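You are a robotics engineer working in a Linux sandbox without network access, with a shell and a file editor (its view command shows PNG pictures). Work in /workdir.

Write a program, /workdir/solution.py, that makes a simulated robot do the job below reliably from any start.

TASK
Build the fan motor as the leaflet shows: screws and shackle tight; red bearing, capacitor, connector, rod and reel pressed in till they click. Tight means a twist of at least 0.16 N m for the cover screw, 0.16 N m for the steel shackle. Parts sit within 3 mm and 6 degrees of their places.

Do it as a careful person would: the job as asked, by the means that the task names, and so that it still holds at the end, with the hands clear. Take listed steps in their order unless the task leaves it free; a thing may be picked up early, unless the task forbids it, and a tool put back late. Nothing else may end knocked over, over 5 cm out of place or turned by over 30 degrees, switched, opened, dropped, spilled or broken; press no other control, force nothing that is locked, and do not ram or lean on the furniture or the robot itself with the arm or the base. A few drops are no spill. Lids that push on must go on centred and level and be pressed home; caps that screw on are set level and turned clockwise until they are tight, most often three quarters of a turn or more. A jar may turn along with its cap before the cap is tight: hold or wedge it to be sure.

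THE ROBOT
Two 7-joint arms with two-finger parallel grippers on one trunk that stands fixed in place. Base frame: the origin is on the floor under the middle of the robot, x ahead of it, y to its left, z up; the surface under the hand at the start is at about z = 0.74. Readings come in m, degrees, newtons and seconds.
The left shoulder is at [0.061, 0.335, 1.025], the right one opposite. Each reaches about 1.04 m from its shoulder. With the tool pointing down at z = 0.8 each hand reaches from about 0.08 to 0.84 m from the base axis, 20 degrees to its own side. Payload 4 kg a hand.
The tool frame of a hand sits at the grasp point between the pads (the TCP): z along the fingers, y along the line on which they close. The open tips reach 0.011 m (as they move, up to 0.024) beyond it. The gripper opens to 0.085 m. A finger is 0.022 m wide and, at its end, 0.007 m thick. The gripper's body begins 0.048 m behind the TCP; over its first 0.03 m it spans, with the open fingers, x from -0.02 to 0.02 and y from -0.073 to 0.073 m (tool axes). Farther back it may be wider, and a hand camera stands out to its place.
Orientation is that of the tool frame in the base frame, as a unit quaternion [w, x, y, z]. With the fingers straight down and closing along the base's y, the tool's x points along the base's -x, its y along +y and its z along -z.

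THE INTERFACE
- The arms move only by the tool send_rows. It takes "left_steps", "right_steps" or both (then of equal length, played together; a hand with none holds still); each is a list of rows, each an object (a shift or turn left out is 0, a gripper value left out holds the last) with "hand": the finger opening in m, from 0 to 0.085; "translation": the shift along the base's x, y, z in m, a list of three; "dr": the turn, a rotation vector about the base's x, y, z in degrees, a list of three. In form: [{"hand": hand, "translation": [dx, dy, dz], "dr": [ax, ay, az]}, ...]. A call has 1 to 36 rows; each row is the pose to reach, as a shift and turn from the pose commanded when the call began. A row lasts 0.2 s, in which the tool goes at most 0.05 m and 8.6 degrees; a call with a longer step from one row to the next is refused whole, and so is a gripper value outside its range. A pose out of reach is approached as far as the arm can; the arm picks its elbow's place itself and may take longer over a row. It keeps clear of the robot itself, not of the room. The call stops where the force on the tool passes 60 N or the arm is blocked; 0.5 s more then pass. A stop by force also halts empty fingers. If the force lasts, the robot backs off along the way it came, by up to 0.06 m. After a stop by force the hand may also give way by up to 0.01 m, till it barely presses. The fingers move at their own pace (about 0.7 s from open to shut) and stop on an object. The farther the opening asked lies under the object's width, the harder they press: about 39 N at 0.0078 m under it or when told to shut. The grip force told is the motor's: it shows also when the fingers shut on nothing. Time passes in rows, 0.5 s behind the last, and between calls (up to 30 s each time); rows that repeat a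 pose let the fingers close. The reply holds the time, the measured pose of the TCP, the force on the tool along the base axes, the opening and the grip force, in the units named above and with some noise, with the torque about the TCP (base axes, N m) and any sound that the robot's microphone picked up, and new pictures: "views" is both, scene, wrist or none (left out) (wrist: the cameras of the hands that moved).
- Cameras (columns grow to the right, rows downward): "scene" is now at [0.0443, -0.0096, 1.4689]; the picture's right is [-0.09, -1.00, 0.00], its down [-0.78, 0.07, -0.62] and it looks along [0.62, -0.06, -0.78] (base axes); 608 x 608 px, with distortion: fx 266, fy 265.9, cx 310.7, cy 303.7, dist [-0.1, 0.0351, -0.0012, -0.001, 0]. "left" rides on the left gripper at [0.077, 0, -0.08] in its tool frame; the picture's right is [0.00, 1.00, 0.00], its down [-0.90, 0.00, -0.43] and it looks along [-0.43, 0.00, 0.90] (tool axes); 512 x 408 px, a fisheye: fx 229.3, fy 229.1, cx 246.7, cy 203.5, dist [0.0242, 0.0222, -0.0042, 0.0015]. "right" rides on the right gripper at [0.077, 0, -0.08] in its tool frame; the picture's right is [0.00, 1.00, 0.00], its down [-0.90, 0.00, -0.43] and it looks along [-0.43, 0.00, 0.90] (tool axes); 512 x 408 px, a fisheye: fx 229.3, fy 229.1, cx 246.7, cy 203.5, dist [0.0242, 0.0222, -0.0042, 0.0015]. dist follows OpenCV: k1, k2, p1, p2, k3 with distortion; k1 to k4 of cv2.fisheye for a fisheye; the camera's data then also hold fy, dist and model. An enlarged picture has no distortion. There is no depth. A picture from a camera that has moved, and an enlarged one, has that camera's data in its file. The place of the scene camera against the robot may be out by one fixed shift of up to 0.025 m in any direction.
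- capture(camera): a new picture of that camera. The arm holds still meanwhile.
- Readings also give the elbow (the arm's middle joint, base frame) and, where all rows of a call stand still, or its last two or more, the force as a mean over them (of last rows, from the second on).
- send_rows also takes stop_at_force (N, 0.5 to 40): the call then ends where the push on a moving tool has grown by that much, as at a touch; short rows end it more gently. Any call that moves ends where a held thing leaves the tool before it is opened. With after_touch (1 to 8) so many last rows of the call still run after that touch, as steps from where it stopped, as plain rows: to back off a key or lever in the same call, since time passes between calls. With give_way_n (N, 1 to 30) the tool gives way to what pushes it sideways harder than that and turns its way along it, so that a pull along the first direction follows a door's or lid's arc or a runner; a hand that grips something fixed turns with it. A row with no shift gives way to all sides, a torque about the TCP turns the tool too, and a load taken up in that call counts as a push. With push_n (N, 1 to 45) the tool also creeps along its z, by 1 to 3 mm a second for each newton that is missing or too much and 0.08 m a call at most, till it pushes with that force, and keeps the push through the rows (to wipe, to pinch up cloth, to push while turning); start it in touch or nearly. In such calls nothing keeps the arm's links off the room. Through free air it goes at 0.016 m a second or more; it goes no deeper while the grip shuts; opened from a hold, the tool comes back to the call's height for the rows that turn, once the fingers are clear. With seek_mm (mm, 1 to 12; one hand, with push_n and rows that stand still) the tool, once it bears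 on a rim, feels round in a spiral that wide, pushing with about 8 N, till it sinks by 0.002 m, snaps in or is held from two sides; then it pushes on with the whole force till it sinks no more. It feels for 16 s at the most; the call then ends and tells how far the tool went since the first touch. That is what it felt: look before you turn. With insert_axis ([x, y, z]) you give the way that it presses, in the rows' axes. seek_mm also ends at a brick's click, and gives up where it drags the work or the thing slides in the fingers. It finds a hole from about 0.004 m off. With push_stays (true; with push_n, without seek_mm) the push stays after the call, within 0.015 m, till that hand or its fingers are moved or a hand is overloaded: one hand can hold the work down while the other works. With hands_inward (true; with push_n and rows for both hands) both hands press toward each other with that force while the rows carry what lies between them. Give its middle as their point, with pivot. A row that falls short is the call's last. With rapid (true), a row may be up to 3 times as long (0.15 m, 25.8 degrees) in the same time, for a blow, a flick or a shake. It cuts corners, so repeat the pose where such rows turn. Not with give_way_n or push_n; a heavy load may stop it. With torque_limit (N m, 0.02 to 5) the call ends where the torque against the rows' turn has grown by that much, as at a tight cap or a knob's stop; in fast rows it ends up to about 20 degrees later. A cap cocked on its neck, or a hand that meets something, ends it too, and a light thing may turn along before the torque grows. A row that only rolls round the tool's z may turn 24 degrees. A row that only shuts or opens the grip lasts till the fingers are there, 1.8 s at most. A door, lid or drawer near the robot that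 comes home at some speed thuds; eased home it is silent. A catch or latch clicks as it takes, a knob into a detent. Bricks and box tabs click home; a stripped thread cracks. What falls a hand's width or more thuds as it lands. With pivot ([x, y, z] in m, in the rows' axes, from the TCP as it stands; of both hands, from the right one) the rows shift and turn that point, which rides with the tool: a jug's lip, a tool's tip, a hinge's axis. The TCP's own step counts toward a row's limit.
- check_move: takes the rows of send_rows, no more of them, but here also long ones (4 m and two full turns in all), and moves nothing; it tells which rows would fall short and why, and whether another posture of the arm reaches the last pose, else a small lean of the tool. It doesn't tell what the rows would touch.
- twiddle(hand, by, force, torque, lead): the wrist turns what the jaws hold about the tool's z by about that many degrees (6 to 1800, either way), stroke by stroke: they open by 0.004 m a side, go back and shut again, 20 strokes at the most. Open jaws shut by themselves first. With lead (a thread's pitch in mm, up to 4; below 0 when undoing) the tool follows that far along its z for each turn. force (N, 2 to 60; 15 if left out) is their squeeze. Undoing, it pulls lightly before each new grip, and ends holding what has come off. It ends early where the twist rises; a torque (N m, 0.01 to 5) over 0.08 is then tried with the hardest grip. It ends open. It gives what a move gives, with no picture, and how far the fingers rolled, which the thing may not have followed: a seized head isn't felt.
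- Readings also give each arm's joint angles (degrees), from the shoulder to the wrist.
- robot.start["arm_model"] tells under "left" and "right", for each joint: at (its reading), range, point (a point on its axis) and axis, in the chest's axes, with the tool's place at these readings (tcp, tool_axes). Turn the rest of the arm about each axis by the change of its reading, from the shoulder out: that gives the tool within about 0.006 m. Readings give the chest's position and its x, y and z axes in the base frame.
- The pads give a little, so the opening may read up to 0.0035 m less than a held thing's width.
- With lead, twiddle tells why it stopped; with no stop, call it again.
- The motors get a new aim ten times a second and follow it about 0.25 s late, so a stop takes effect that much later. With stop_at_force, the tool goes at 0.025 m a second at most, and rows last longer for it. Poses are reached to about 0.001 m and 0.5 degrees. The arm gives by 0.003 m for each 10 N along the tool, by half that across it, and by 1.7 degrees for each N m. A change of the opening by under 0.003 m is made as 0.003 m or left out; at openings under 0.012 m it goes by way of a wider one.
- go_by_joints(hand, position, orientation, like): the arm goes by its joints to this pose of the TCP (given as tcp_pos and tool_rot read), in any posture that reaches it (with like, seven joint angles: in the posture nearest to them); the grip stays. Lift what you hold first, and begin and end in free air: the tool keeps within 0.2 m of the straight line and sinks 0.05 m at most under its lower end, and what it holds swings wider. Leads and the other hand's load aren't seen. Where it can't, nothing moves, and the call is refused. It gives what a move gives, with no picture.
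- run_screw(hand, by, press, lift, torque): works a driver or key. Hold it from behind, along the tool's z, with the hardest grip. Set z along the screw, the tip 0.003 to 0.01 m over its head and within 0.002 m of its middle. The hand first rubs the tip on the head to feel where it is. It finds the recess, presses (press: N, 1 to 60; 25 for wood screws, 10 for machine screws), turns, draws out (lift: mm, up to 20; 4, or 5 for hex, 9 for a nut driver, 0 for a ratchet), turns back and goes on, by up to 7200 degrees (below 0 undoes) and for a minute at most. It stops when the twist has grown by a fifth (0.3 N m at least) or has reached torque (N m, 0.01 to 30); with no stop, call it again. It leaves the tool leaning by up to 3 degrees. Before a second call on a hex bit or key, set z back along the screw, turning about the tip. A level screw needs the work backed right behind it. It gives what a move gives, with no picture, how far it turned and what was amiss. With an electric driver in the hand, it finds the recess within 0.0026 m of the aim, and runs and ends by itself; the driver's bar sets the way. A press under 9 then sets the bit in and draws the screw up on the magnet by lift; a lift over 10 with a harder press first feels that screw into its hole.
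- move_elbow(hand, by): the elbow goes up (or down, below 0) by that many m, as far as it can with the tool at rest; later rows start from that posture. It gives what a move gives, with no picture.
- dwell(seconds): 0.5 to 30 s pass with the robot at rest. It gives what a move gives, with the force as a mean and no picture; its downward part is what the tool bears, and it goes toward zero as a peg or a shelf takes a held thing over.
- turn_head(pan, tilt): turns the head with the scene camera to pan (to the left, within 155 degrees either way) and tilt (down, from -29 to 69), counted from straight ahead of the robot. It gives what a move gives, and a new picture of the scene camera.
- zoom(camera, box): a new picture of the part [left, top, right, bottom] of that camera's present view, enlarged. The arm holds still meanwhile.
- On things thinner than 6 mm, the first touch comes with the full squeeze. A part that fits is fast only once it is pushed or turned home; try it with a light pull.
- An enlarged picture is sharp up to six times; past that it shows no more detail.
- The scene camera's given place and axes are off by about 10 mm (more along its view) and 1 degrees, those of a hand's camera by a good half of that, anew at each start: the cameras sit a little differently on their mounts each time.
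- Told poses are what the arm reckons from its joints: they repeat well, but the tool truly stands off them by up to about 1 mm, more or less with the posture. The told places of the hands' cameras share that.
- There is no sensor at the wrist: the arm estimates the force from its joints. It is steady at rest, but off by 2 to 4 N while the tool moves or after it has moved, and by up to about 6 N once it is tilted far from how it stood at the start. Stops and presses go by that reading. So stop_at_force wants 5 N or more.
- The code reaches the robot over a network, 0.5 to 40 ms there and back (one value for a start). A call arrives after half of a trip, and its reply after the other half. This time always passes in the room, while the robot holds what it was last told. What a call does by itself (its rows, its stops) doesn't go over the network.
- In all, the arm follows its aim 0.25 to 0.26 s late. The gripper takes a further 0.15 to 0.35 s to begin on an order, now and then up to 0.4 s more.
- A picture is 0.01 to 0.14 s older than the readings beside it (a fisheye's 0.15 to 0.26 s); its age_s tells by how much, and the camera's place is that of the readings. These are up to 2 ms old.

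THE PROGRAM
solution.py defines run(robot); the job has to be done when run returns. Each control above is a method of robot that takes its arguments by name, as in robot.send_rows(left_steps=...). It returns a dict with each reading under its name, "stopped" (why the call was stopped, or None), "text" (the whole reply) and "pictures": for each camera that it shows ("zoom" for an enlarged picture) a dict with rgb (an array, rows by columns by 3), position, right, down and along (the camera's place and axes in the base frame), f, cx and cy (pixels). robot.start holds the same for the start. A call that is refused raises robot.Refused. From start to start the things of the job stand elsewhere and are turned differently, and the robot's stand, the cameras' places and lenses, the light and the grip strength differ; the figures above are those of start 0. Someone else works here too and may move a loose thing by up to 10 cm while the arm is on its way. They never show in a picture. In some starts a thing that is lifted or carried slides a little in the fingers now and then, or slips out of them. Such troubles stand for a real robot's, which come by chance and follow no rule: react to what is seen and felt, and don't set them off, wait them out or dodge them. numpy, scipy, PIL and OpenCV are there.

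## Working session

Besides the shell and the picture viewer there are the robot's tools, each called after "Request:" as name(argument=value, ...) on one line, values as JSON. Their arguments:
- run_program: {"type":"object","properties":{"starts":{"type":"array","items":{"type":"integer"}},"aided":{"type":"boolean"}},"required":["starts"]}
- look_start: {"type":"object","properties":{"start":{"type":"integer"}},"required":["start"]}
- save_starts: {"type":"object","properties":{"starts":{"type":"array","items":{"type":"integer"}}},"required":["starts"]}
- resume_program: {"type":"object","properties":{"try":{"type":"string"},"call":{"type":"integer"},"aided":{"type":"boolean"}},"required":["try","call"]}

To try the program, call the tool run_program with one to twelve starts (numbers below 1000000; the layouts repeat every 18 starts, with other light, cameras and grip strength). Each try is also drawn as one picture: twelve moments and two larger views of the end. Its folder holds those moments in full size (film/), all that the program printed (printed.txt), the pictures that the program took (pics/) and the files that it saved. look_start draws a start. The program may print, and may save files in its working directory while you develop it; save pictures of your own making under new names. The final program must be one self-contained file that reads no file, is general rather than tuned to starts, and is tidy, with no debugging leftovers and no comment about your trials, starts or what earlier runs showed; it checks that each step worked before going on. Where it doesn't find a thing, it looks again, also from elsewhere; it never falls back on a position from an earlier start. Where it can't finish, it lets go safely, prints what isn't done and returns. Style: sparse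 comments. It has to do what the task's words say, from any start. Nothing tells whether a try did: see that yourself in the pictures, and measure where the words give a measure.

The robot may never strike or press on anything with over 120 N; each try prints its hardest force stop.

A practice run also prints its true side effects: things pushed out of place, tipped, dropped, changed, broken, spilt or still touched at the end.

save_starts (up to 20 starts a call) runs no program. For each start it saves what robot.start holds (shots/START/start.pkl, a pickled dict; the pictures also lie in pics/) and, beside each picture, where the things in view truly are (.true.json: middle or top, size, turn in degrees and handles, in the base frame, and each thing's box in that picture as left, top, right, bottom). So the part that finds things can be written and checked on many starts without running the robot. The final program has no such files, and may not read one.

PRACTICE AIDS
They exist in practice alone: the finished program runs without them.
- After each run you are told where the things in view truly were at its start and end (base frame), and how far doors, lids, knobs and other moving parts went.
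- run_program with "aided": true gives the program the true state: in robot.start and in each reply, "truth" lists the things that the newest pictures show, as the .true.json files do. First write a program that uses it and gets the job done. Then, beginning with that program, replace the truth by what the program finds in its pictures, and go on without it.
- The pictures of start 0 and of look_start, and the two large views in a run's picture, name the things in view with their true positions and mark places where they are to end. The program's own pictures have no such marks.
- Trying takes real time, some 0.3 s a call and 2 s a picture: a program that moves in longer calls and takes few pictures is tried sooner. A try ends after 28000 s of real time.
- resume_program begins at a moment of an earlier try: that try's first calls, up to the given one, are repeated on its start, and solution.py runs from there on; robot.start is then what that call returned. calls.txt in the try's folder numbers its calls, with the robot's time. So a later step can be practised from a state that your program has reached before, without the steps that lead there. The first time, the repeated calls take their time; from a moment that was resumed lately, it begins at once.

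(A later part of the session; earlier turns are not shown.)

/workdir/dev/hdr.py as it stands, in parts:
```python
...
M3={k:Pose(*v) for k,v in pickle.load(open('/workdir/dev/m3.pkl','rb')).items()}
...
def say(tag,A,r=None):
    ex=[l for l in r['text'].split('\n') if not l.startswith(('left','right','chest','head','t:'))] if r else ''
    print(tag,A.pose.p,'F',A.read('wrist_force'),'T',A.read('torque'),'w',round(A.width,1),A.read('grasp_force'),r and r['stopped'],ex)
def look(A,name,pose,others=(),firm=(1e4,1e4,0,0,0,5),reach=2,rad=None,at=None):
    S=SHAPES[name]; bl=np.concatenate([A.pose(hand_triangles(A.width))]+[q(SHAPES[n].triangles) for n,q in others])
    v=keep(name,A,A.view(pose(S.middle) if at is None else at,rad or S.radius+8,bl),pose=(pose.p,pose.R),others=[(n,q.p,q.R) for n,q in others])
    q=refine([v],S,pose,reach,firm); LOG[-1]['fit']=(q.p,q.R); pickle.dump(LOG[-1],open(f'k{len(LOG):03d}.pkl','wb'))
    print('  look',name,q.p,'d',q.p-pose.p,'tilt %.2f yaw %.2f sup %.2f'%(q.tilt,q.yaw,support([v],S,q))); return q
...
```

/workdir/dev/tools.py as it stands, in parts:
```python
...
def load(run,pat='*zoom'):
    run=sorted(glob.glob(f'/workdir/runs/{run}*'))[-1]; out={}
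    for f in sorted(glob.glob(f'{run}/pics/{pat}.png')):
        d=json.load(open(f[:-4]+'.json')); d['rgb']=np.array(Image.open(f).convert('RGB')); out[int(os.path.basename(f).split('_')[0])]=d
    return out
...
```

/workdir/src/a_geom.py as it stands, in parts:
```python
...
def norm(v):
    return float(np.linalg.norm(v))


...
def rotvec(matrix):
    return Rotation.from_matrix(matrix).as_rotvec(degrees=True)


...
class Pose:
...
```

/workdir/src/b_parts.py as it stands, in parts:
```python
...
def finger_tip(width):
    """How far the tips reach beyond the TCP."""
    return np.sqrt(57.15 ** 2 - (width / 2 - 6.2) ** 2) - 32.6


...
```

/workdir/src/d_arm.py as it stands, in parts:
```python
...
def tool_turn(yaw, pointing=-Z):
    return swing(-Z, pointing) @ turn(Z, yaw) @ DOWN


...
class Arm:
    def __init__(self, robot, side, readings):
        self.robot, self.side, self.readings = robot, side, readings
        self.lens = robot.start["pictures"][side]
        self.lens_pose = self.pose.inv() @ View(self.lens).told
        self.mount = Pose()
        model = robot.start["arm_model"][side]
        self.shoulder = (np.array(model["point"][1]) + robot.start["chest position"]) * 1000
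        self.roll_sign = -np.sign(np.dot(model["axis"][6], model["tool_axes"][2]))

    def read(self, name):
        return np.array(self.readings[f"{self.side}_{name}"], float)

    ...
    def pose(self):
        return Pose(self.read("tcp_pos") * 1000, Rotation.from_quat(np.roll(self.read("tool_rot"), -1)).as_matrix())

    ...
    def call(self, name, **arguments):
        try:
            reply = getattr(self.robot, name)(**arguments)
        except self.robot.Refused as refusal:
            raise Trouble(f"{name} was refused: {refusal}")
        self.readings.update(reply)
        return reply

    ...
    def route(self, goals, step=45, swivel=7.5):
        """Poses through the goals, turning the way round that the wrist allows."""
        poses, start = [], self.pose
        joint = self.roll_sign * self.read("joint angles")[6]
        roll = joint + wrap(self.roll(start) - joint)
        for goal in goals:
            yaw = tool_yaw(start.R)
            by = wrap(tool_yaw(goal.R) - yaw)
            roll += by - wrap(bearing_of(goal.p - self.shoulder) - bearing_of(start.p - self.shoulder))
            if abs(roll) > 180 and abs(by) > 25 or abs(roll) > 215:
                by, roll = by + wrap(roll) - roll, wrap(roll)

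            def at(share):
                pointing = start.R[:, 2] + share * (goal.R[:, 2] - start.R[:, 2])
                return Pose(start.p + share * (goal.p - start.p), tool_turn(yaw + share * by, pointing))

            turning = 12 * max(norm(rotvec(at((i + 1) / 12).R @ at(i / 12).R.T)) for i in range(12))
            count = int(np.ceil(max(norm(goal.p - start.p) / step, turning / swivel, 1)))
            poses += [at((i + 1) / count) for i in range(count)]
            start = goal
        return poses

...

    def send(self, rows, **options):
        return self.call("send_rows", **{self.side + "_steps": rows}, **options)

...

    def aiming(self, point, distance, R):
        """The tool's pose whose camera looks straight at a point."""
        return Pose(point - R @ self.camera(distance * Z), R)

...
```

```bash
cd /workdir; cat dev/hdr.py; cat dev/tools.py; cat dev/mont.py; cat solution.py
```

```text
import glob,json,sys,os,pickle,time
for _f in sorted(glob.glob('/workdir/src/*.py')): exec(compile(open(_f).read(),_f,'exec'))
np.set_printoptions(precision=2,suppress=True,linewidth=200)
M3={k:Pose(*v) for k,v in pickle.load(open('/workdir/dev/m3.pkl','rb')).items()}
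PL=dict(lower=[433,-90,766],top=[528,-365,770],strip=[394,-300,760],reel=[394,-390,770],shackle=[394,-445,777],cap=[487,-233,760],con=[299,-178,754],spacer=[414,-231,756],blue=[584,-90,757],red=[584,-25,757],rod=[584,-215,820],bracket=[384,60,763],stator=[554,90,800],ring=[404,210,759],canopy=[567,315,789],driver=[337,-365,767])
PL={k:np.array(v,float) for k,v in PL.items()}
LOG=[]
def keep(tag,arm,v,**k):
    LOG.append(dict(tag=tag,side=arm.side,pic=dict(rgb=v.rgb,position=v.told.p/1000,right=v.told.R[:,0],down=v.told.R[:,1],along=v.told.R[:,2],f=v.f,cx=v.centre[0],cy=v.centre[1]),readings={k:x for k,x in arm.readings.items() if k not in('pictures','text','truth','arm_model')},**k))
    pickle.dump(LOG[-1],open(f'k{len(LOG):03d}.pkl','wb')); return v
def arms(robot):
    rd=dict(robot.start); return Arm(robot,'left',rd),Arm(robot,'right',rd)
def say(tag,A,r=None):
    ex=[l for l in r['text'].split('\n') if not l.startswith(('left','right','chest','head','t:'))] if r else ''
    print(tag,A.pose.p,'F',A.read('wrist_force'),'T',A.read('torque'),'w',round(A.width,1),A.read('grasp_force'),r and r['stopped'],ex)
def look(A,name,pose,others=(),firm=(1e4,1e4,0,0,0,5),reach=2,rad=None,at=None):
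    S=SHAPES[name]; bl=np.concatenate([A.pose(hand_triangles(A.width))]+[q(SHAPES[n].triangles) for n,q in others])
    v=keep(name,A,A.view(pose(S.middle) if at is None else at,rad or S.radius+8,bl),pose=(pose.p,pose.R),others=[(n,q.p,q.R) for n,q in others])
    q=refine([v],S,pose,reach,firm); LOG[-1]['fit']=(q.p,q.R); pickle.dump(LOG[-1],open(f'k{len(LOG):03d}.pkl','wb'))
    print('  look',name,q.p,'d',q.p-pose.p,'tilt %.2f yaw %.2f sup %.2f'%(q.tilt,q.yaw,support([v],S,q))); return q
def settle(A,g,n=2):
    A.move(g); es=[A.pose.p-g.p]
    for i in range(n):
        if norm(A.pose.p-g.p)<.25: break
        A.move(g); es.append(A.pose.p-g.p)
    print('  settle',*es)
import glob,json,sys,os,pickle,time
from PIL import Image,ImageDraw
for _f in sorted(glob.glob('/workdir/src/*.py')): exec(compile(open(_f).read(),_f,'exec'))
sys.path.insert(0,'/workdir/dev')
from mont import mont
np.set_printoptions(precision=2,suppress=True,linewidth=200)
def load(run,pat='*zoom'):
    run=sorted(glob.glob(f'/workdir/runs/{run}*'))[-1]; out={}
    for f in sorted(glob.glob(f'{run}/pics/{pat}.png')):
        d=json.load(open(f[:-4]+'.json')); d['rgb']=np.array(Image.open(f).convert('RGB')); out[int(os.path.basename(f).split('_')[0])]=d
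    return out
def overlay(view,items,k=1,label=''):
    im=cv2.resize(view.rgb,None,fx=k,fy=k,interpolation=cv2.INTER_CUBIC)
    for shape,pose in items:
        _,_,px,n,_=view.edges(shape,pose)
        for p in (px+.5)*k-.5: cv2.circle(im,tuple(int(v) for v in p*16),10,(255,0,255),-1,cv2.LINE_AA,4)
    cv2.putText(im,label,(4,18),0,.6,(255,255,0),1,cv2.LINE_AA)
    return im
def plane_img(view,o,u,v,half,size=600,grid=10):
    g=(np.arange(size)-size/2)*2*half/size
    P=np.array(o)+g[None,:,None]*u-g[:,None,None]*v
    im=cv2.remap(view.rgb,view.project(P).astype(np.float32),None,cv2.INTER_CUBIC)
    ov=im.copy()
    for t in np.arange(-(half//grid)*grid,half+.01,grid):
        q=int(round(size/2+t*size/2/half))
        cv2.line(ov,(q,0),(q,size),(0,255,255)); cv2.line(ov,(0,q),(size,q),(0,255,255))
    im=cv2.addWeighted(im,.7,ov,.3,0)
    for t in np.arange(-(half//grid)*grid,half+.01,grid):
        q=int(round(size/2+t*size/2/half))
        cv2.putText(im,f'{t:g}',(q-8,12),0,.35,(255,255,0)); cv2.putText(im,f'{-t:g}',(0,q+3),0,.35,(255,255,0))
    return im
PL=dict(lower=[427,-90,766],top=[522,-365,770],strip=[394,-300,760],reel=[394,-390,770],shackle=[394,-445,777],cap=[487,-233,760],con=[299,-178,754],spacer=[414,-231,756],blue=[584,-90,757],red=[584,-25,757],rod=[584,-215,820],bracket=[384,60,763],stator=[554,90,800],ring=[404,210,759],canopy=[567,315,789],driver=[337,-365,767])
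M3={k:Pose(*v) for k,v in pickle.load(open('/workdir/dev/m3.pkl','rb')).items()}
def tune(views,prof,extra,pose,sides=48,spacing=3,smooth=(),wins=(2.5,2,1.5,1,.7,.5,.4,.4),fixed=(),anchor=None,show=True):
    prof=np.array(prof,float)
    for w in wins:
        S=Shape(spacing,lathe(prof,sides,smooth),*extra); ne=len(S.solids[0].edges)
        rz=np.c_[np.hypot(*S.points[:,:2].T),S.points[:,2]]
        ring=np.argmin(np.linalg.norm(rz[:,None]-prof,axis=2),1)
        n=len(prof); J=[];O=[];W=[]
        for v in views:
            sh,o,wt,pull,pts=match_edges(v,S,pose,w)
            j=np.zeros((len(sh),2*n+2)); j[:,-2:]=pull[:,:2]
            for i,s in enumerate(sh):
                if S.source[s]>=ne: continue
                rad=pose.R@unit(flat(S.points[s]))
                if abs(S.tangents[s]@np.cross(Z,unit(flat(S.points[s]))))>.7:
                    j[i,2*ring[s]]=pull[i]@rad; j[i,2*ring[s]+1]=pull[i]@pose.R[:,2]
                else:
                    e=S.solids[0].edges[S.source[s]]
                    ab=[np.argmin(np.linalg.norm(prof-[np.hypot(*q[:2]),q[2]],axis=1)) for q in e[:2]]
                    t=norm(S.points[s]-e[0])/norm(e[1]-e[0])
                    j[i,2*ab[0]]=(1-t)*pull[i]@rad; j[i,2*ab[1]]=t*pull[i]@rad
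            J.append(j);O.append(o);W.append(wt)
        J,O,W=map(np.concatenate,(J,O,W)); x=np.zeros(2*n+2); reg=np.full(2*n+2,1.0)
        for i in range(n):
            if prof[i,0]==0 or i in fixed: reg[2*i:2*i+2]=1e6
        for k in (1,.5,.3):
            ww=W/(1+((O-J@x)/(k*w))**2)**2
            x=np.linalg.solve(J.T*ww@J+np.diag(reg),J.T*ww@O)
        prof+=x[:-2].reshape(n,2); pose=pose+np.r_[x[-2:],0]
    info=np.diag(J.T*ww@J)[:-2].reshape(n,2)
    if show: print('pose',pose.p,' '.join(f'({r:.2f},{z:.2f})[{a:.0f},{b:.0f}]' for (r,z),(a,b) in zip(prof,info)))
    return prof,pose,Shape(spacing,lathe(prof,sides,smooth),*extra)
def kept(run):
    run=sorted(glob.glob(f'/workdir/runs/{run}*'))[-1]
    return [pickle.load(open(f,'rb')) for f in sorted(glob.glob(run+'/k*.pkl'))]
def tcp(e,side=None):
    s=side or e['side']; r=e['readings']; return Pose(np.array(r[s+'_tcp_pos'])*1000,Rotation.from_quat(np.roll(r[s+'_tool_rot'],-1)).as_matrix())
def side(d,o,half,m,size=512,grid=10):
    v=View(d,m); u=unit(np.cross(np.array(o)-v.camera.p,Z)); return plane_img(v,o,u,Z,half,size,grid)
def topv(d,o,half,m,size=512,grid=10): return plane_img(View(d,m),o,X,Y,half,size,grid)
def pfit(views,build,x,poses,spacing,wins=(2,1.5,1,.7,.5,.4,.4),slide=3.0,vfirm=None):
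    """fit shape parameters; each view's pose may shift a little"""
    x=np.array(x,float); poses=list(poses); p0=[q.p.copy() for q in poses]
    ed=lambda x:np.concatenate([s.edges for s in build(*x)])
    for w in wins:
        S=Shape(spacing,*build(*x)); E=ed(x); e=E[S.source]
        t=(np.linalg.norm(S.points-e[:,0],axis=1)/np.maximum(np.linalg.norm(e[:,1]-e[:,0],axis=1),1e-9))[:,None]
        dP=np.stack([(lambda d:d[:,0]*(1-t)+d[:,1]*t)((ed(x+.01*np.eye(len(x))[i])-E)[S.source])/.01 for i in range(len(x))],2)
        n=len(x); J=[];O=[];W=[]
        for i,(v,q) in enumerate(zip(views,poses)):
            sh,o,wt,pull,pts=match_edges(v,S,q,w)
            j=np.zeros((len(sh),n+3*len(views))); j[:,:n]=np.einsum('ij,ijk->ik',pull@q.R,dP[sh]); j[:,n+3*i:n+3*i+3]=pull
            J.append(j);O.append(o);W.append(wt)
        J,O,W=map(np.concatenate,(J,O,W)); d=np.zeros(J.shape[1]); reg=np.r_[np.full(n,.5),np.full(3*len(views),slide)]
        dr=np.r_[np.zeros(n),np.concatenate([q.p-p for q,p in zip(poses,p0)])]
        for k in (1,.5,.3):
            ww=W/(1+((O-J@d)/(k*w))**2)**2
            d=np.linalg.solve(J.T*ww@J+np.diag(reg),J.T*ww@O-reg*dr)
        x+=d[:n]; poses=[q+d[n+3*i:n+3*i+3] for i,q in enumerate(poses)]
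    print(' '.join(f'{a}={b:.2f}[{c:.0f}]' for a,b,c in zip(build.__code__.co_varnames,x,np.diag(J.T*ww@J))), 'shift',np.mean([q.p-p for q,p in zip(poses,p0)],0))
    return Shape(spacing,*build(*x)),poses
def showk(run,ids,mounts,cols=3,size=512):
    K=kept(run); o=[]
    for i in ids:
        e=K[i]; v=View(e['pic'],mounts[e['side']]); w=e['readings'][e['side']+'_gripper_width']*1000
        v.blockers=np.concatenate([tcp(e)(hand_triangles(w))]+[Pose(p,R)(SHAPES[n].triangles) for n,p,R in e.get('others',[])])
        o.append(overlay(v,[(SHAPES[e['tag']],Pose(*e['fit']))] if 'fit' in e else [],1,f"{i} {e['tag']}"))
    mont(o,cols=cols,size=size)
import sys,glob,numpy as np
from PIL import Image,ImageDraw
def mont(files,out='/tmp/m.png',cols=3,size=512):
    rows=(len(files)+cols-1)//cols
    M=Image.new('RGB',(cols*size,rows*size))
    for i,f in enumerate(files):
        im=Image.open(f).convert('RGB') if isinstance(f,str) else Image.fromarray(f)
        k=size/max(im.size); im=im.resize((int(im.size[0]*k),int(im.size[1]*k)),Image.LANCZOS)
        if isinstance(f,str): ImageDraw.Draw(im).text((3,3),f.split('/')[-1],fill=(255,255,0))
        M.paste(im,(i%cols*size,i//cols*size))
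    M.save(out)
if __name__=='__main__':
    run=sorted(glob.glob(f'/workdir/runs/{sys.argv[1]}*'))[-1]
    cols,size=int(sys.argv[2]),int(sys.argv[3])
    fs=[]
    for a in sys.argv[4:]:
        if '-' in a and a[0].isdigit():
            lo,hi=map(int,a.split('-'))
            for i in range(lo,hi+1): fs+=sorted(glob.glob(f'{run}/pics/{i:03d}_*.png'))
        elif a.isdigit(): fs+=sorted(glob.glob(f'{run}/pics/{int(a):03d}_*.png'))
        else: fs+=sorted(glob.glob(f'{run}/{a}'))
    mont(fs,cols=cols,size=size)
exec(open('/workdir/dev/hdr.py').read())
def run(robot):
    L,R=arms(robot); L.mount,R.mount=M3['left'],M3['right']; t0=time.time(); z=752.4
    L.move(Pose((400,480,1080),tool_turn(90)))
    W={'base':Pose((433.2,-90,z))}
    def job(A,name,pose,level,width,recv,dz,entry,off=0,yaw=90,rel=0):
        print('==',name)
        Rm=tool_turn(yaw); g=lambda q:Pose(q.p+Rm[:,1]*off+Z*(level+finger_tip(width)),Rm)
        A.move(Pose(np.r_[A.pose.p[:2],960],A.pose.R),Pose(np.r_[g(pose).p[:2],960],Rm),g(pose)+Z*45,width=width+16)
        pose=look(A,name,pose,reach=3,firm=(1e4,1e4,0,0,0,1e4))
        settle(A,g(pose)+Z*6); say('down',A,A.move(g(pose),stop_at_force=10)); say('grip',A,A.grip(width-9))
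        rel0=A.pose.inv()@pose
        A.move(A.pose+Z*40,step=20); held=look(A,name,A.pose@rel0,firm=(.1,.1,0,0,0,0)); rel1=A.pose.inv()@held
        goal=lambda:Pose(W[recv].p+Z*dz,pose.R if name=='cover' else turn(Z,held.yaw))
        hov=goal()@rel1.inv()+Z*(entry+25)
        A.move(Pose(np.r_[A.pose.p[:2],950],A.pose.R),Pose(np.r_[hov.p[:2],950],hov.R),hov)
        held=look(A,name,A.pose@rel1,firm=(.1,.1,0,0,0,0)); rel1=A.pose.inv()@held
        W[recv]=look(A,recv,W[recv],[(n,q) for n,q in W.items() if n!=recv]+[(name,held)],firm=(1e4,1e4,0,0,0,20) if recv=='base' else (.1,.1,1,0,0,20))
        G=goal()@rel1.inv()
        settle(A,G+Z*(entry+3)); r=A.move(G+Z*(rel-1.5),stop_at_force=8,step=5); say('insert',A,r); print('  left',(A.pose@rel1).p-goal().p)
        W[name]=goal(); return G,rel1
    def free(A,w,name):
        say('open',A,A.grip(w)); A.move(A.pose+Z*70); W[name]=look(A,name,W[name],[(n,q) for n,q in W.items() if n!=name],firm=(.1,.1,0,0,0,0),reach=4)
    G,rel=job(R,'red bearing',Pose((583,-25,z)),4,32,'base',3,5.8,rel=2.2); free(R,44,'red bearing')
    R.grip(0); R.move(Pose(W['base'].p+Z*(22+24.3),R.pose.R)); say('touch',R,R.move(R.pose+Z*-12,stop_at_force=5,step=3))
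    for f in (10,20,30,40): say(f'push {f}',R,R.send([{}]*6,push_n=f))
    R.move(R.pose+Z*60,width=50); W['red bearing']=look(R,'red bearing',W['red bearing'],firm=(.1,.1,0,0,0,0),reach=4)
    R.move(R.pose+Z*150,Pose((400,-480,1080),tool_turn(180)))
    job(L,'ring',Pose((404,210,z)),4,13,'base',21.4,7.6,off=-67.6,yaw=180,rel=4); free(L,26,'ring')
    job(L,'stator',Pose((555,90.3,755)),66,15,'base',3,10); free(L,35,'stator')
    L.move(L.pose+Z*100,Pose((400,480,1080),tool_turn(90)))
    job(R,'spacer',Pose((413.3,-231.2,z)),2,23,'stator',34.4,60,yaw=180); free(R,35,'spacer')
    job(R,'blue bearing',Pose((583,-89.5,z)),3,35,'stator',42.4,52); free(R,47,'blue bearing')
    job(R,'cover',Pose((528.6,-364.7,z)),25.5,48,'base',29,40,yaw=180); free(R,62,'cover')
    print(time.time()-t0)
```

View /workdir/start0/pics/000_scene.png

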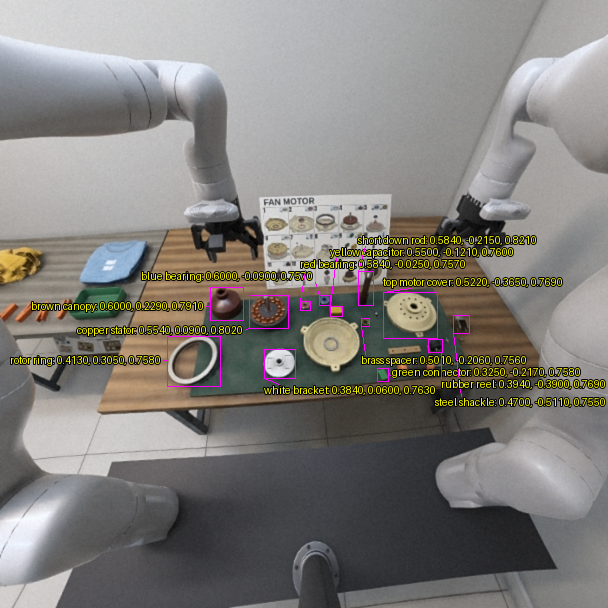

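```bash
cd /workdir; ls runs/007_start3 runs/007_start3/film shots/3 shots/3/* | head -120; cat shots/3/pics/*scene.true.json | head -c 3500
```

```text
shots/3/start.pkl

runs/007_start3:
calls.txt
film
film.png
k001.pkl
k002.pkl
k003.pkl
k004.pkl
k005.pkl
k006.pkl
k007.pkl
k008.pkl
k009.pkl
k010.pkl
k011.pkl
k012.pkl
k013.pkl
k014.pkl
k015.pkl
k016.pkl
k017.pkl
k018.pkl
k019.pkl
k020.pkl
k021.pkl
k022.pkl
k023.pkl
k024.pkl
k025.pkl
k026.pkl
k027.pkl
k028.pkl
k029.pkl
k030.pkl
k031.pkl
pics
printed.txt
solution.py

runs/007_start3/film:
00_0s.png
01_14s.png
02_25s.png
03_45s.png
04_56s.png
05_69s.png
06_80s.png
07_93s.png
08_105s.png
09_127s.png
10_142s.png
11_150s.png

shots/3:
pics
start.pkl

shots/3/pics:
000_left.json
000_left.png
000_left.true.json
000_right.json
000_right.png
000_right.true.json
000_scene.json
000_scene.png
000_scene.true.json
{"time_s": 0.0, "things": [{"name": "rotor ring", "centre": [0.404, 0.21, 0.759], "size": [0.148, 0.148, 0.014], "yaw": -90.0, "tilt": 0, "foot_top_z": [0.752, 0.766], "box": [178, 331, 239, 387]}, {"name": "copper stator", "centre": [0.554, 0.09, 0.802], "size": [0.119, 0.119, 0.094], "yaw": -90.0, "tilt": 0, "foot_top_z": [0.754, 0.849], "box": [234, 283, 278, 320]}, {"name": "brass spacer", "centre": [0.414, -0.231, 0.756], "size": [0.023, 0.022, 0.008], "yaw": -7.0, "tilt": 0, "foot_top_z": [0.752, 0.76], "box": [377, 337, 385, 346]}, {"name": "blue bearing", "centre": [0.584, -0.09, 0.757], "size": [0.035, 0.035, 0.011], "yaw": -90.0, "tilt": 0, "foot_top_z": [0.752, 0.763], "box": [314, 287, 327, 298]}, {"name": "top motor cover", "centre": [0.522, -0.365, 0.769], "size": [0.172, 0.173, 0.035], "yaw": -90.0, "tilt": 0, "foot_top_z": [0.752, 0.787], "box": [386, 279, 447, 332]}, {"name": "white bracket", "centre": [0.384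, 0.06, 0.763], "size": [0.084, 0.084, 0.019], "yaw": -90.0, "tilt": 0, "foot_top_z": [0.754, 0.773], "box": [251, 344, 285, 376]}, {"name": "brown canopy", "centre": [0.567, 0.315, 0.789], "size": [0.102, 0.102, 0.078], "yaw": 169.0, "tilt": 12, "foot_top_z": [0.738, 0.839], "box": [158, 287, 198, 325]}, {"name": "red bearing", "centre": [0.584, -0.025, 0.757], "size": [0.032, 0.032, 0.01], "yaw": -90.0, "tilt": 0, "foot_top_z": [0.752, 0.762], "box": [292, 290, 303, 300]}, {"name": "yellow capacitor", "centre": [0.487, -0.233, 0.76], "size": [0.017, 0.036, 0.026], "yaw": 24.0, "tilt": 90, "foot_top_z": [0.752, 0.769], "box": [368, 309, 385, 325]}, {"name": "green connector", "centre": [0.299, -0.178, 0.754], "size": [0.013, 0.028, 0.018], "yaw": -180.0, "tilt": 67, "foot_top_z": [0.74, 0.768], "box": [362, 378, 376, 392]}, {"name": "short down rod", "centre": [0.584, -0.215, 0.821], "size": [0.027, 0.027, 0.139], "yaw": -90.0, "tilt": 0, "foot_top_z": [0.752, 0.891], "box": [358, 256, 373, 295]}, {"name": "steel shackle", "centre": [0.394, -0.445, 0.777], "size": [0.03, 0.029, 0.05], "yaw": -90.0, "tilt": 0, "foot_top_z": [0.752, 0.802], "box": [455, 327, 475, 347]}, {"name": "rubber reel", "centre": [0.394, -0.39, 0.769], "size": [0.033, 0.036, 0.033], "yaw": -90.0, "tilt": 0, "foot_top_z": [0.752, 0.785], "box": [436, 334, 451, 347]}, {"name": "cross screwdriver", "centre": [0.337, -0.365, 0.767], "size": [0.204, 0.034, 0.031], "yaw": -90.0, "tilt": 0, "foot_top_z": [0.752, 0.783], "handles": [[0.337, -0.309, 0.767]], "box": [400, 356, 477, 372]}, {"name": "lower motor cover", "centre": [0.427, -0.09, 0.766], "size": [0.172, 0.173, 0.029], "yaw": -90.0, "tilt": 0, "foot_top_z": [0.752, 0.781], "box": [292, 308, 357, 371]}, {"name": "fan job board", "centre": [0.469,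 -0.09, 0.754], "size": [0.78, 0.32, 0.028], "yaw": -90.0, "tilt": 0, "foot_top_z": [0.74, 0.768], "box": [167, 274, 486, 398]}]}
```

View /workdir/runs/007_start3/film.png

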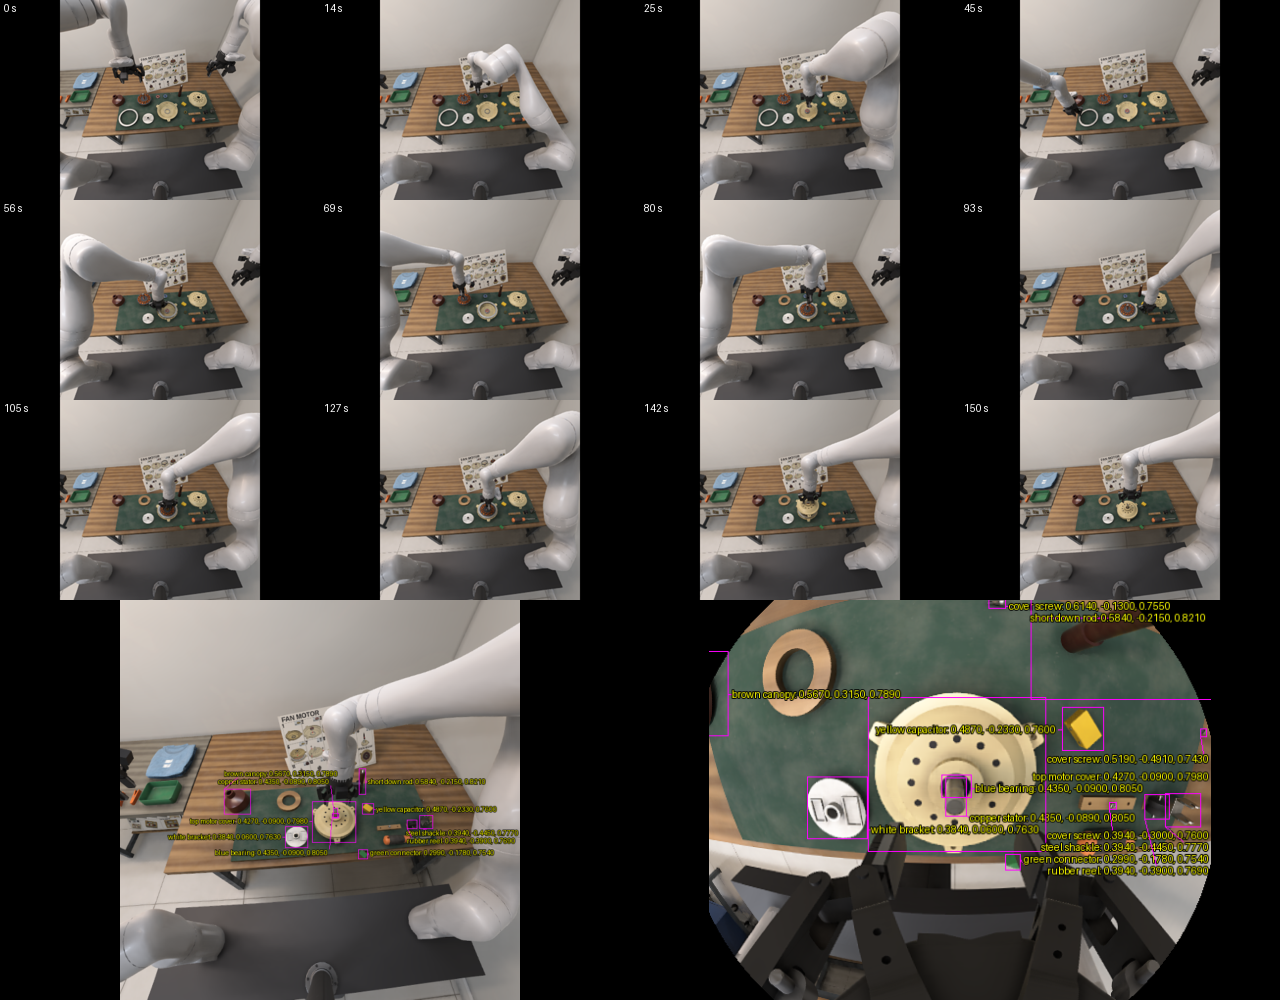

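```bash
cd /workdir; tail -30 runs/007_start3/printed.txt | cut -c1-220; tail -5 runs/007_start3/calls.txt | cut -c1-200; python3 - <<'E'
import json,glob
for s in range(18):
    t=json.load(open(f'/workdir/shots/{s}/pics/000_scene.true.json'))['things']
    print(s,[ (x['name'],x['centre'],x['tilt']) for x in t if 'screw' in x['name']])
E
```

```text
  left [1.01 0.8  0.91]
open [433.6 -89.5 817.9] F [ 0.5 -0.7  0.2] T [ 0.17  0.08 -0.01] w 35.2 0.0 None []
  look spacer [434.79 -88.95 793.71] d [0.51 0.09 1.2 ] tilt 0.39 yaw -2.28 sup 0.81
== blue bearing
  look blue bearing [583.61 -90.5  752.4 ] d [ 0.61 -1.    0.  ] tilt 0.00 yaw -0.87 sup 0.83
  settle [-0.01 -0.3   1.18] [ 0.49  0.5  -0.42] [-0.31 -0.1   0.08]
down [583.3 -90.8 778. ] F [0.  0.5 1.1] T [0.06 0.08 0.18] w 51.3 0.1 None []
grip [583.4 -90.7 778.3] F [-0.1  0.6  1. ] T [0.04 0.04 0.14] w 34.8 35.4 None []
  look blue bearing [583.31 -91.13 792.57] d [ 0.1  -0.83  0.37] tilt 0.53 yaw -0.70 sup 0.80
  look blue bearing [434.84 -89.31 877.73] d [-0.14  0.24  0.05] tilt 0.24 yaw -0.05 sup 0.79
  look stator [434.23 -89.58 758.12] d [-0.05 -0.54  0.  ] tilt 0.47 yaw -1.89 sup 0.68
  settle [-0.14  0.49  0.61] [-0.34  0.29 -0.59] [ 0.46 -0.41  0.31]
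insert [434.3 -89.3 826.1] F [-0.1 -0.6  3.8] T [0.1  0.01 0.06] w 34.8 35.4 None []
  left [ 0.3  -0.1   0.11]
open [434.2 -89.1 823.8] F [ 0.5 -0.3  0.9] T [ 0.15  0.07 -0.04] w 46.9 0.0 None []
  look blue bearing [433.82 -89.48 799.77] d [-0.41  0.1  -0.75] tilt 0.47 yaw 1.07 sup 0.74
== cover
  look cover [ 529.18 -364.46  752.4 ] d [ 0.58  0.24 -0.  ] tilt 0.00 yaw 0.05 sup 0.50
  settle [-0.08 -0.84 -0.21] [ 0.02 -0.14 -0.11]
down [ 529.6 -364.3  799.8] F [ 0.7 -0.6  1.5] T [ 0.18  0.06 -0.05] w 64.0 0.0 None []
grip [ 529.7 -364.4  800. ] F [ 1.2 -0.2  0.5] T [0.02 0.06 0.01] w 48.0 31.9 None []
  look cover [ 528.9  -363.11  792.23] d [-0.18  0.95  0.23] tilt 0.61 yaw 0.18 sup 0.49
  look cover [434.45 -89.23 846.38] d [ 0.07 -0.01  0.05] tilt 0.19 yaw 0.11 sup 0.48
  look base [434.58 -90.78 752.2 ] d [ 0.01 -1.83  0.  ] tilt 0.00 yaw -0.89 sup 0.58
  settle [ 0.01  0.44 -0.03] [ 0.01 -0.36  0.47] [ 0.11  0.44 -0.63]
insert [434.9 -92.  836.7] F [ 1.5  0.4 -3.1] T [ 0.06  0.13 -0.06] w 48.0 32.0 stopped in row 9 (right hand): the force on the tool changed by as much as was asked; the commanded pose now lies on the row's line, as far 
  left [ 0.17 -0.15  8.17]
open [435.1 -91.9 836.8] F [ 0.8  0.1 -0.4] T [ 0.    0.08 -0.06] w 62.7 0.0 None []
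  look cover [434.19 -89.86 781.45] d [-0.39  0.91  0.25] tilt 0.67 yaw -0.68 sup 0.55
271.26993465423584
119 145.2 s send_rows
120 147.6 s send_rows
121 148.8 s send_rows
122 149.9 s send_rows
123 149.9 s zoom
0 [('cover screw', [0.525, -0.249, 0.755], 78), ('cover screw', [0.416, -0.443, 0.755], 78), ('cover screw', [0.416, -0.5, 0.743], 78)]
1 [('cover screw', [0.272, 0.128, 0.755], 78), ('cover screw', [0.344, -0.1, 0.76], 0), ('cover screw', [0.479, -0.274, 0.755], 78)]
2 [('cover screw', [0.316, 0.048, 0.756], 77), ('cover screw', [0.418, -0.174, 0.756], 77), ('cover screw', [0.496, -0.323, 0.756], 77)]
3 [('cross screwdriver', [0.337, -0.365, 0.767], 0)]
4 [('cover screw', [0.252, -0.234, 0.748], 128), ('cover screw', [0.352, -0.367, 0.755], 78), ('cover screw', [0.313, -0.498, 0.743], 78)]
5 [('cover screw', [0.443, -0.335, 0.755], 78), ('cross screwdriver', [0.387, -0.265, 0.767], 0)]
6 [('cover screw', [0.351, -0.145, 0.743], 78), ('cross screwdriver', [0.387, -0.365, 0.767], 0)]
7 [('cover screw', [0.296, -0.36, 0.743], 78), ('cover screw', [0.394, -0.2, 0.76], 0), ('cover screw', [0.394, -0.235, 0.76], 0)]
8 [('cross screwdriver', [0.487, -0.315, 0.767], 0)]
9 [('cover screw', [0.4, -0.064, 0.743], 78), ('cross screwdriver', [0.437, -0.265, 0.767], 0)]
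10 [('cover screw', [0.388, -0.064, 0.756], 77), ('cover screw', [0.444, -0.15, 0.76], 0), ('cover screw', [0.444, -0.185, 0.76], 0)]
11 [('cross screwdriver', [0.337, -0.315, 0.767], 0)]
12 [('cover screw', [0.272, 0.053, 0.755], 78), ('cover screw', [0.475, -0.371, 0.755], 78), ('cross screwdriver', [0.287, -0.265, 0.767], 0)]
13 [('cross screwdriver', [0.337, -0.215, 0.767], 0)]
14 [('cross screwdriver', [0.387, -0.265, 0.767], 0)]
15 [('cross screwdriver', [0.437, -0.165, 0.767], 0)]
16 [('cover screw', [0.464, -0.07, 0.756], 77), ('cross screwdriver', [0.487, -0.315, 0.767], 0)]
17 [('cover screw', [0.444, -0.3, 0.76], 0), ('cover screw', [0.444, -0.335, 0.76], 0)]
```

```bash
cd /workdir; python3 - <<'E'
import re
s=open('dev/hdr.py').read()
s=s.replace("""def arms(robot):
    rd=dict(robot.start); return Arm(robot,'left',rd),Arm(robot,'right',rd)""","""class _R:
    def __init__(s,robot,start): s._r=robot; s.start=start
    def __getattr__(s,k): return getattr(s._r,k)
def arms(robot,n=3):
    st=robot.start
    if 'arm_model' not in st or 'left' not in st.get('pictures',{}):
        st=pickle.load(open(f'/workdir/shots/{n}/start.pkl','rb'))
    r=_R(robot,st); rd=dict(st); L,R=Arm(r,'left',rd),Arm(r,'right',rd); rd.update(robot.start)
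    if n==3: L.mount,R.mount=M3['left'],M3['right']
    return L,R
def truth(A,*names):
    for t in A.readings.get('truth',[]) if isinstance(A.readings.get('truth'),list) else A.readings.get('truth',{}).get('things',[]):
        if any(n in t['name'] for n in names): print('   T',t['name'],t['centre'],t['yaw'],t['tilt'],t['foot_top_z'])""")
open('dev/hdr.py','w').write(s)
import pickle
st=pickle.load(open('shots/3/start.pkl','rb')); print(st['arm_model']['left'])
E
cat > solution.py <<'E'
exec(open('/workdir/dev/hdr.py').read())
def run(robot):
    L,R=arms(robot); print(list(robot.start.keys()))
    cmd=np.zeros(3); p0=R.pose.p
    def go(d,n=1,hold=0):
        nonlocal cmd
        d=np.array(d,float); R.send([{'translation':(d*(i+1)/n/1000).tolist()} for i in range(n)]+[{'translation':(d/1000).tolist()}]*hold); cmd=cmd+d
        return R.pose.p-p0-cmd
    def wait(s): R.call('dwell',seconds=s); return R.pose.p-p0-cmd
    print('w',wait(1),wait(2))
    for d in ([0,0,30],[40,0,0],[0,-40,0],[0,0,-30]):
        print(d,go(d),wait(.5),wait(1),wait(2),wait(4))
    for d in ([.3,0,0],[.3,0,0],[.3,0,0],[.3,0,0],[-.3,0,0],[-.3,0,0],[-.3,0,0],[0,.5,0],[0,.5,0],[0,-.5,0],[0,-.5,0],[0,0,-2],[0,0,-2],[0,0,-2]):
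        print(d,go(d),wait(1))
    for k in range(4):
        d=np.array([[20,10,10],[-20,10,-10],[10,-20,10],[-10,-10,-10]][k])
        rows=[d+a*np.array([1,1,1])*(-1)**i for i,a in enumerate([0,3,2.5,2,1.5,1,.7,.4,0,0])]
        R.send([{'translation':(r/1000).tolist()} for r in rows]); cmd=cmd+d; print('dither',R.pose.p-p0-cmd,wait(1))
    for k in range(4):
        d=np.array([[20,10,10],[-20,10,-10],[10,-20,10],[-10,-10,-10]][k])
        print('slow',go(d,12),wait(1))
E
```

```text
{'at': [12.12, 20.16, -25.92, 75.42, 8.69, 86.33, 142.77], 'range': [[-175.0, 175.0], [-126.0, 126.0], [-175.0, 175.0], [2.0, 145.0], [-175.0, 175.0], [-117.0, 117.0], [-175.0, 175.0]], 'point': [[0.06, 0.33, -0.1284], [0.0611, 0.3353, 0.0], [0.1334, 0.3263, 0.1975], [0.2005, 0.306, 0.3959], [0.3624, 0.1752, 0.3836], [0.4465, 0.1111, 0.3769], [0.4464, 0.111, 0.2094]], 'axis': [[0.0, 0.0, -1.0], [0.2099, 0.9777, 0.0], [0.337, -0.0723, 0.9387], [0.59, 0.7932, -0.1507], [0.7949, -0.6034, -0.0637], [0.6046, 0.7965, 0.0001], [0.0003, 0.0, -1.0]], 'slides': [False, False, False, False, False, False, False], 'tcp': [0.4465, 0.111, 0.0674], 'tool_axes': [[-1.0, -0.0005, -0.0003], [-0.0005, 1.0, 0.0], [0.0003, 0.0, -1.0]]}
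```

Request:
resume_program(try="007_start3", call=122, aided=true)

```text
start 3: the program ran to its end; ended at 262 s after 66 calls; force stops 0; side effects: none; picture: runs/008_start3/film.png
truly, at the start (base frame, m): rotor ring middle [0.404, 0.21, 0.759], turned -90.0 degrees; copper stator middle [0.554, 0.09, 0.802], turned -90.0 degrees; brass spacer middle [0.414, -0.231, 0.756], turned -7.0 degrees; blue bearing middle [0.584, -0.09, 0.757], turned -90.0 degrees; top motor cover middle [0.522, -0.365, 0.769], turned -90.0 degrees; white bracket middle [0.384, 0.06, 0.763], turned -90.0 degrees; brown canopy middle [0.567, 0.315, 0.789], turned 169.0 degrees; red bearing middle [0.584, -0.025, 0.757], turned -90.0 degrees; yellow capacitor middle [0.487, -0.233, 0.76], turned 24.0 degrees; green connector middle [0.299, -0.178, 0.754], turned -180.0 degrees; short down rod middle [0.584, -0.215, 0.821], turned -90.0 degrees; steel shackle middle [0.394, -0.445, 0.777], turned -90.0 degrees; rubber reel middle [0.394, -0.39, 0.769], turned -90.0 degrees; cross screwdriver middle [0.337, -0.365, 0.767], turned -90.0 degrees; lower motor cover middle [0.427, -0.09, 0.766], turned -90.0 degrees; fan job board middle [0.469, -0.09, 0.754], turned -90.0 degrees
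truly, at the end (base frame, m): rotor ring middle [0.435, -0.091, 0.781], turned -91.0 degrees; copper stator middle [0.435, -0.089, 0.805], turned -91.0 degrees; brass spacer middle [0.434, -0.089, 0.796], turned -2.0 degrees; blue bearing middle [0.435, -0.09, 0.805], turned -90.0 degrees; top motor cover middle [0.427, -0.09, 0.798], turned -91.0 degrees; white bracket middle [0.384, 0.06, 0.763], turned -90.0 degrees; brown canopy middle [0.567, 0.315, 0.789], turned 169.0 degrees; red bearing middle [0.435, -0.089, 0.761], turned -90.0 degrees; cover screw middle [0.614, -0.13, 0.755], turned 41.0 degrees; cover screw middle [0.394, -0.3, 0.76], turned -90.0 degrees; cover screw middle [0.519, -0.491, 0.743], turned -170.0 degrees; yellow capacitor middle [0.487, -0.233, 0.76], turned -174.0 degrees; green connector middle [0.299, -0.178, 0.754], turned 180.0 degrees; short down rod middle [0.584, -0.215, 0.821], turned -90.0 degrees; steel shackle middle [0.394, -0.445, 0.777], turned -90.0 degrees; rubber reel middle [0.394, -0.39, 0.769], turned -90.0 degrees
['stopped', 'text', 't', 'left_tcp_pos', 'left_tool_rot', 'left_wrist_force', 'left_torque', 'left_gripper_width', 'left_grasp_force', 'left_joint angles', 'left_elbow', 'right_tcp_pos', 'right_tool_rot', 'right_wrist_force', 'right_torque', 'right_gripper_width', 'right_grasp_force', 'right_joint angles', 'right_elbow', "right joints allow a turn about the tool's z of", 'chest position', 'chest axes', 'head pan, tilt', 'truth', 'pictures', 'arm_model']
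w [-0.1  0.  -0.1] [-0.1  0.  -0.1]
[0, 0, 30] [ 0.1 -0.4 -0.1] [ 0.   0.  -0.6] [ 0.   0.  -0.5] [ 0.   0.  -0.5] [ 0.   0.  -0.5]
[40, 0, 0] [0.6 0.8 0.2] [ 0.3  0.5 -0.1] [ 0.3  0.5 -0.2] [ 0.3  0.4 -0.2] [ 0.3  0.4 -0.2]
[0, -40, 0] [ 0.1  0.5 -0.2] [ 0.3  0.6 -0.4] [ 0.3  0.6 -0.4] [ 0.3  0.6 -0.4] [ 0.3  0.6 -0.4]
[0, 0, -30] [ 0.2 -0.1  0.3] [ 0.  -0.1  0.1] [ 0.  -0.1  0.1] [ 0.  -0.1  0.1] [ 0.  -0.1  0.1]
[0.3, 0, 0] [-0.3 -0.1  0.1] [-0.3 -0.1  0.1]
[0.3, 0, 0] [ 0.5 -0.   0. ] [0.4 0.1 0. ]
[0.3, 0, 0] [0.1 0.1 0. ] [0.1 0.1 0. ]
[0.3, 0, 0] [-0.2  0.1  0. ] [-0.2  0.1  0. ]
[-0.3, 0, 0] [0.1 0.1 0. ] [0.1 0.1 0. ]
[-0.3, 0, 0] [0.4 0.1 0. ] [0.4 0.1 0. ]
[-0.3, 0, 0] [0.7 0.1 0. ] [0.7 0.1 0. ]
[0, 0.5, 0] [-0.2  0.6  0. ] [-0.1  0.5  0. ]
[0, 0.5, 0] [-0.1 -0.   0. ] [-0.1 -0.1  0.1]
[0, -0.5, 0] [-0.1  0.4  0.1] [-0.1  0.5  0.1]
[0, -0.5, 0] [-0.3 -0.4  0. ] [-0.3 -0.3  0. ]
[0, 0, -2] [-0.2 -0.  -0.2] [-0.2 -0.   0. ]
[0, 0, -2] [ 0.2 -0.  -0.4] [ 0.1 -0.  -0.3]
[0, 0, -2] [ 0.1 -0.2 -0.2] [ 0.1 -0.2 -0.1]
dither [-0.   0.2 -0.4] [ 0.1  0.3 -0.4]
dither [-0.1  0.4 -0.3] [-0.1  0.4 -0.2]
dither [-0.2  0.1 -0.1] [-0.2  0.1 -0.2]
dither [-0.2  0.   0. ] [-0.2  0.  -0.1]
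slow [-0.1  0.8 -0.4] [-0.2  0.7 -0.2]
slow [ 0.4  0.4 -0.4] [ 0.5  0.3 -0.4]
slow [ 0.2 -0.2 -0.3] [ 0.1 -0.1 -0.4]
slow [ 0.6 -0.4  0.3] [ 0.6 -0.2  0.2]
```

```bash
cd /workdir; python3 - <<'E'
s=open('src/d_arm.py').read()
s=s.replace("""        self.mount = Pose()
""","""        self.mount = Pose()
        self.aim = self.pose
""")
s=s.replace("""        poses, start = [], self.pose
        joint""","""        poses, start = [], self.aim
        joint""")
a=s.index("    def send(self"); b=s.index("    def aiming(")
s=s[:a]+'''    def send(self, poses, width=None, **options):
        reply = self.call("send_rows", **{self.side + "_steps": self.rows(self.aim, poses, width)}, **options)
        astray = norm(self.pose.p - poses[-1].p) > 3 or norm(rotvec(self.pose.R @ poses[-1].R.T)) > 2
        self.aim = self.pose if reply["stopped"] or astray or "push_n" in options else poses[-1]
        return reply

    def move(self, *goals, width=None, step=45, **options):
        poses = self.route(goals, step) + [goals[-1]]
        for first in range(0, len(poses), 30):
            reply = self.send(poses[first:first + 30], width, **options)
            if reply["stopped"]:
                break
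        return reply

    def settle(self, goal, sway=(1, 1, 1), within=0.3):
        """Reaches a pose closely: a fading sway frees the joints from sticking."""
        for _ in range(3):
            fading = [goal + np.multiply(sway, a) for a in (1.6, -1.3, 1, -0.75, 0.5, -0.25, 0, 0)]
            self.send(self.route([goal], 20)[:-1] + fading)
            self.aim = self.pose
            if norm(self.pose.p - goal.p) < within:
                break

    def grip(self, width):
        return self.send([self.aim], width)

'''+s[b:]
open('src/d_arm.py','w').write(s)
s=open('dev/hdr.py').read()
s=s.replace("rd.update(robot.start)","rd.update(robot.start); L.aim=L.pose; R.aim=R.pose")
a=s.index("def settle"); b=s.index("def truth") if s.index("def truth")>a else len(s)
s=s[:a]+"""def settle(A,g,**k):
    A.settle(g,**k); print('  settle',A.pose.p-g.p,rotvec(A.pose.R@g.R.T))
"""+s[b:]
open('dev/hdr.py','w').write(s)
E
cat > solution.py <<'E'
exec(open('/workdir/dev/hdr.py').read())
def run(robot):
    L,R=arms(robot); A=R
    cover=look(A,'cover',Pose((434.2,-89.9,781.4)),firm=(.1,.1,0,0,0,0))
    Rm=tool_turn(90)
    s=Pose((394,-300,752.4))
    g=lambda q:Pose(q.p+Z*(12.2+finger_tip(9)),Rm)
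    A.move(Pose(np.r_[A.pose.p[:2],930],A.pose.R),Pose(np.r_[s.p[:2],930],Rm),g(s)+Z*25,width=24)
    s=look(A,'screw',s,[],reach=2,firm=(1e4,1e4,1e4,0,0,1e4),rad=14)
    settle(A,g(s)+Z*8); A.move(g(s),step=4); say('down',A); say('grip',A,A.grip(0))
    rel=A.pose.inv()@s
    A.move(A.aim+Z*25,step=10); held=look(A,'screw',A.pose@rel,firm=(.1,.1,1e4,0,0,0),rad=16); rel=A.pose.inv()@held; print(rel.p,rotvec(rel.R))
    Rm=tool_turn(180)
    tip=cover((-85,0,4))
    A.move(Pose(np.r_[A.pose.p[:2],880],A.pose.R),Pose(np.r_[tip[:2]-[10,0],880],Rm),Pose(tip+Z*50,Rm))
    for yaw in (180,135,90):
        Rm=tool_turn(yaw)
        settle(A,Pose(tip+Z*4-Rm@rel.p,Rm))
        held=look(A,'screw',A.pose@rel,firm=(.1,.1,1e4,0,0,0),rad=22,at=tip+Z*8)
        print('tip',held.p,'hole',tip)
        A.move(A.aim+Z*20)
    truth(A,'screw','cover')
E
```

```text
(no output)
```

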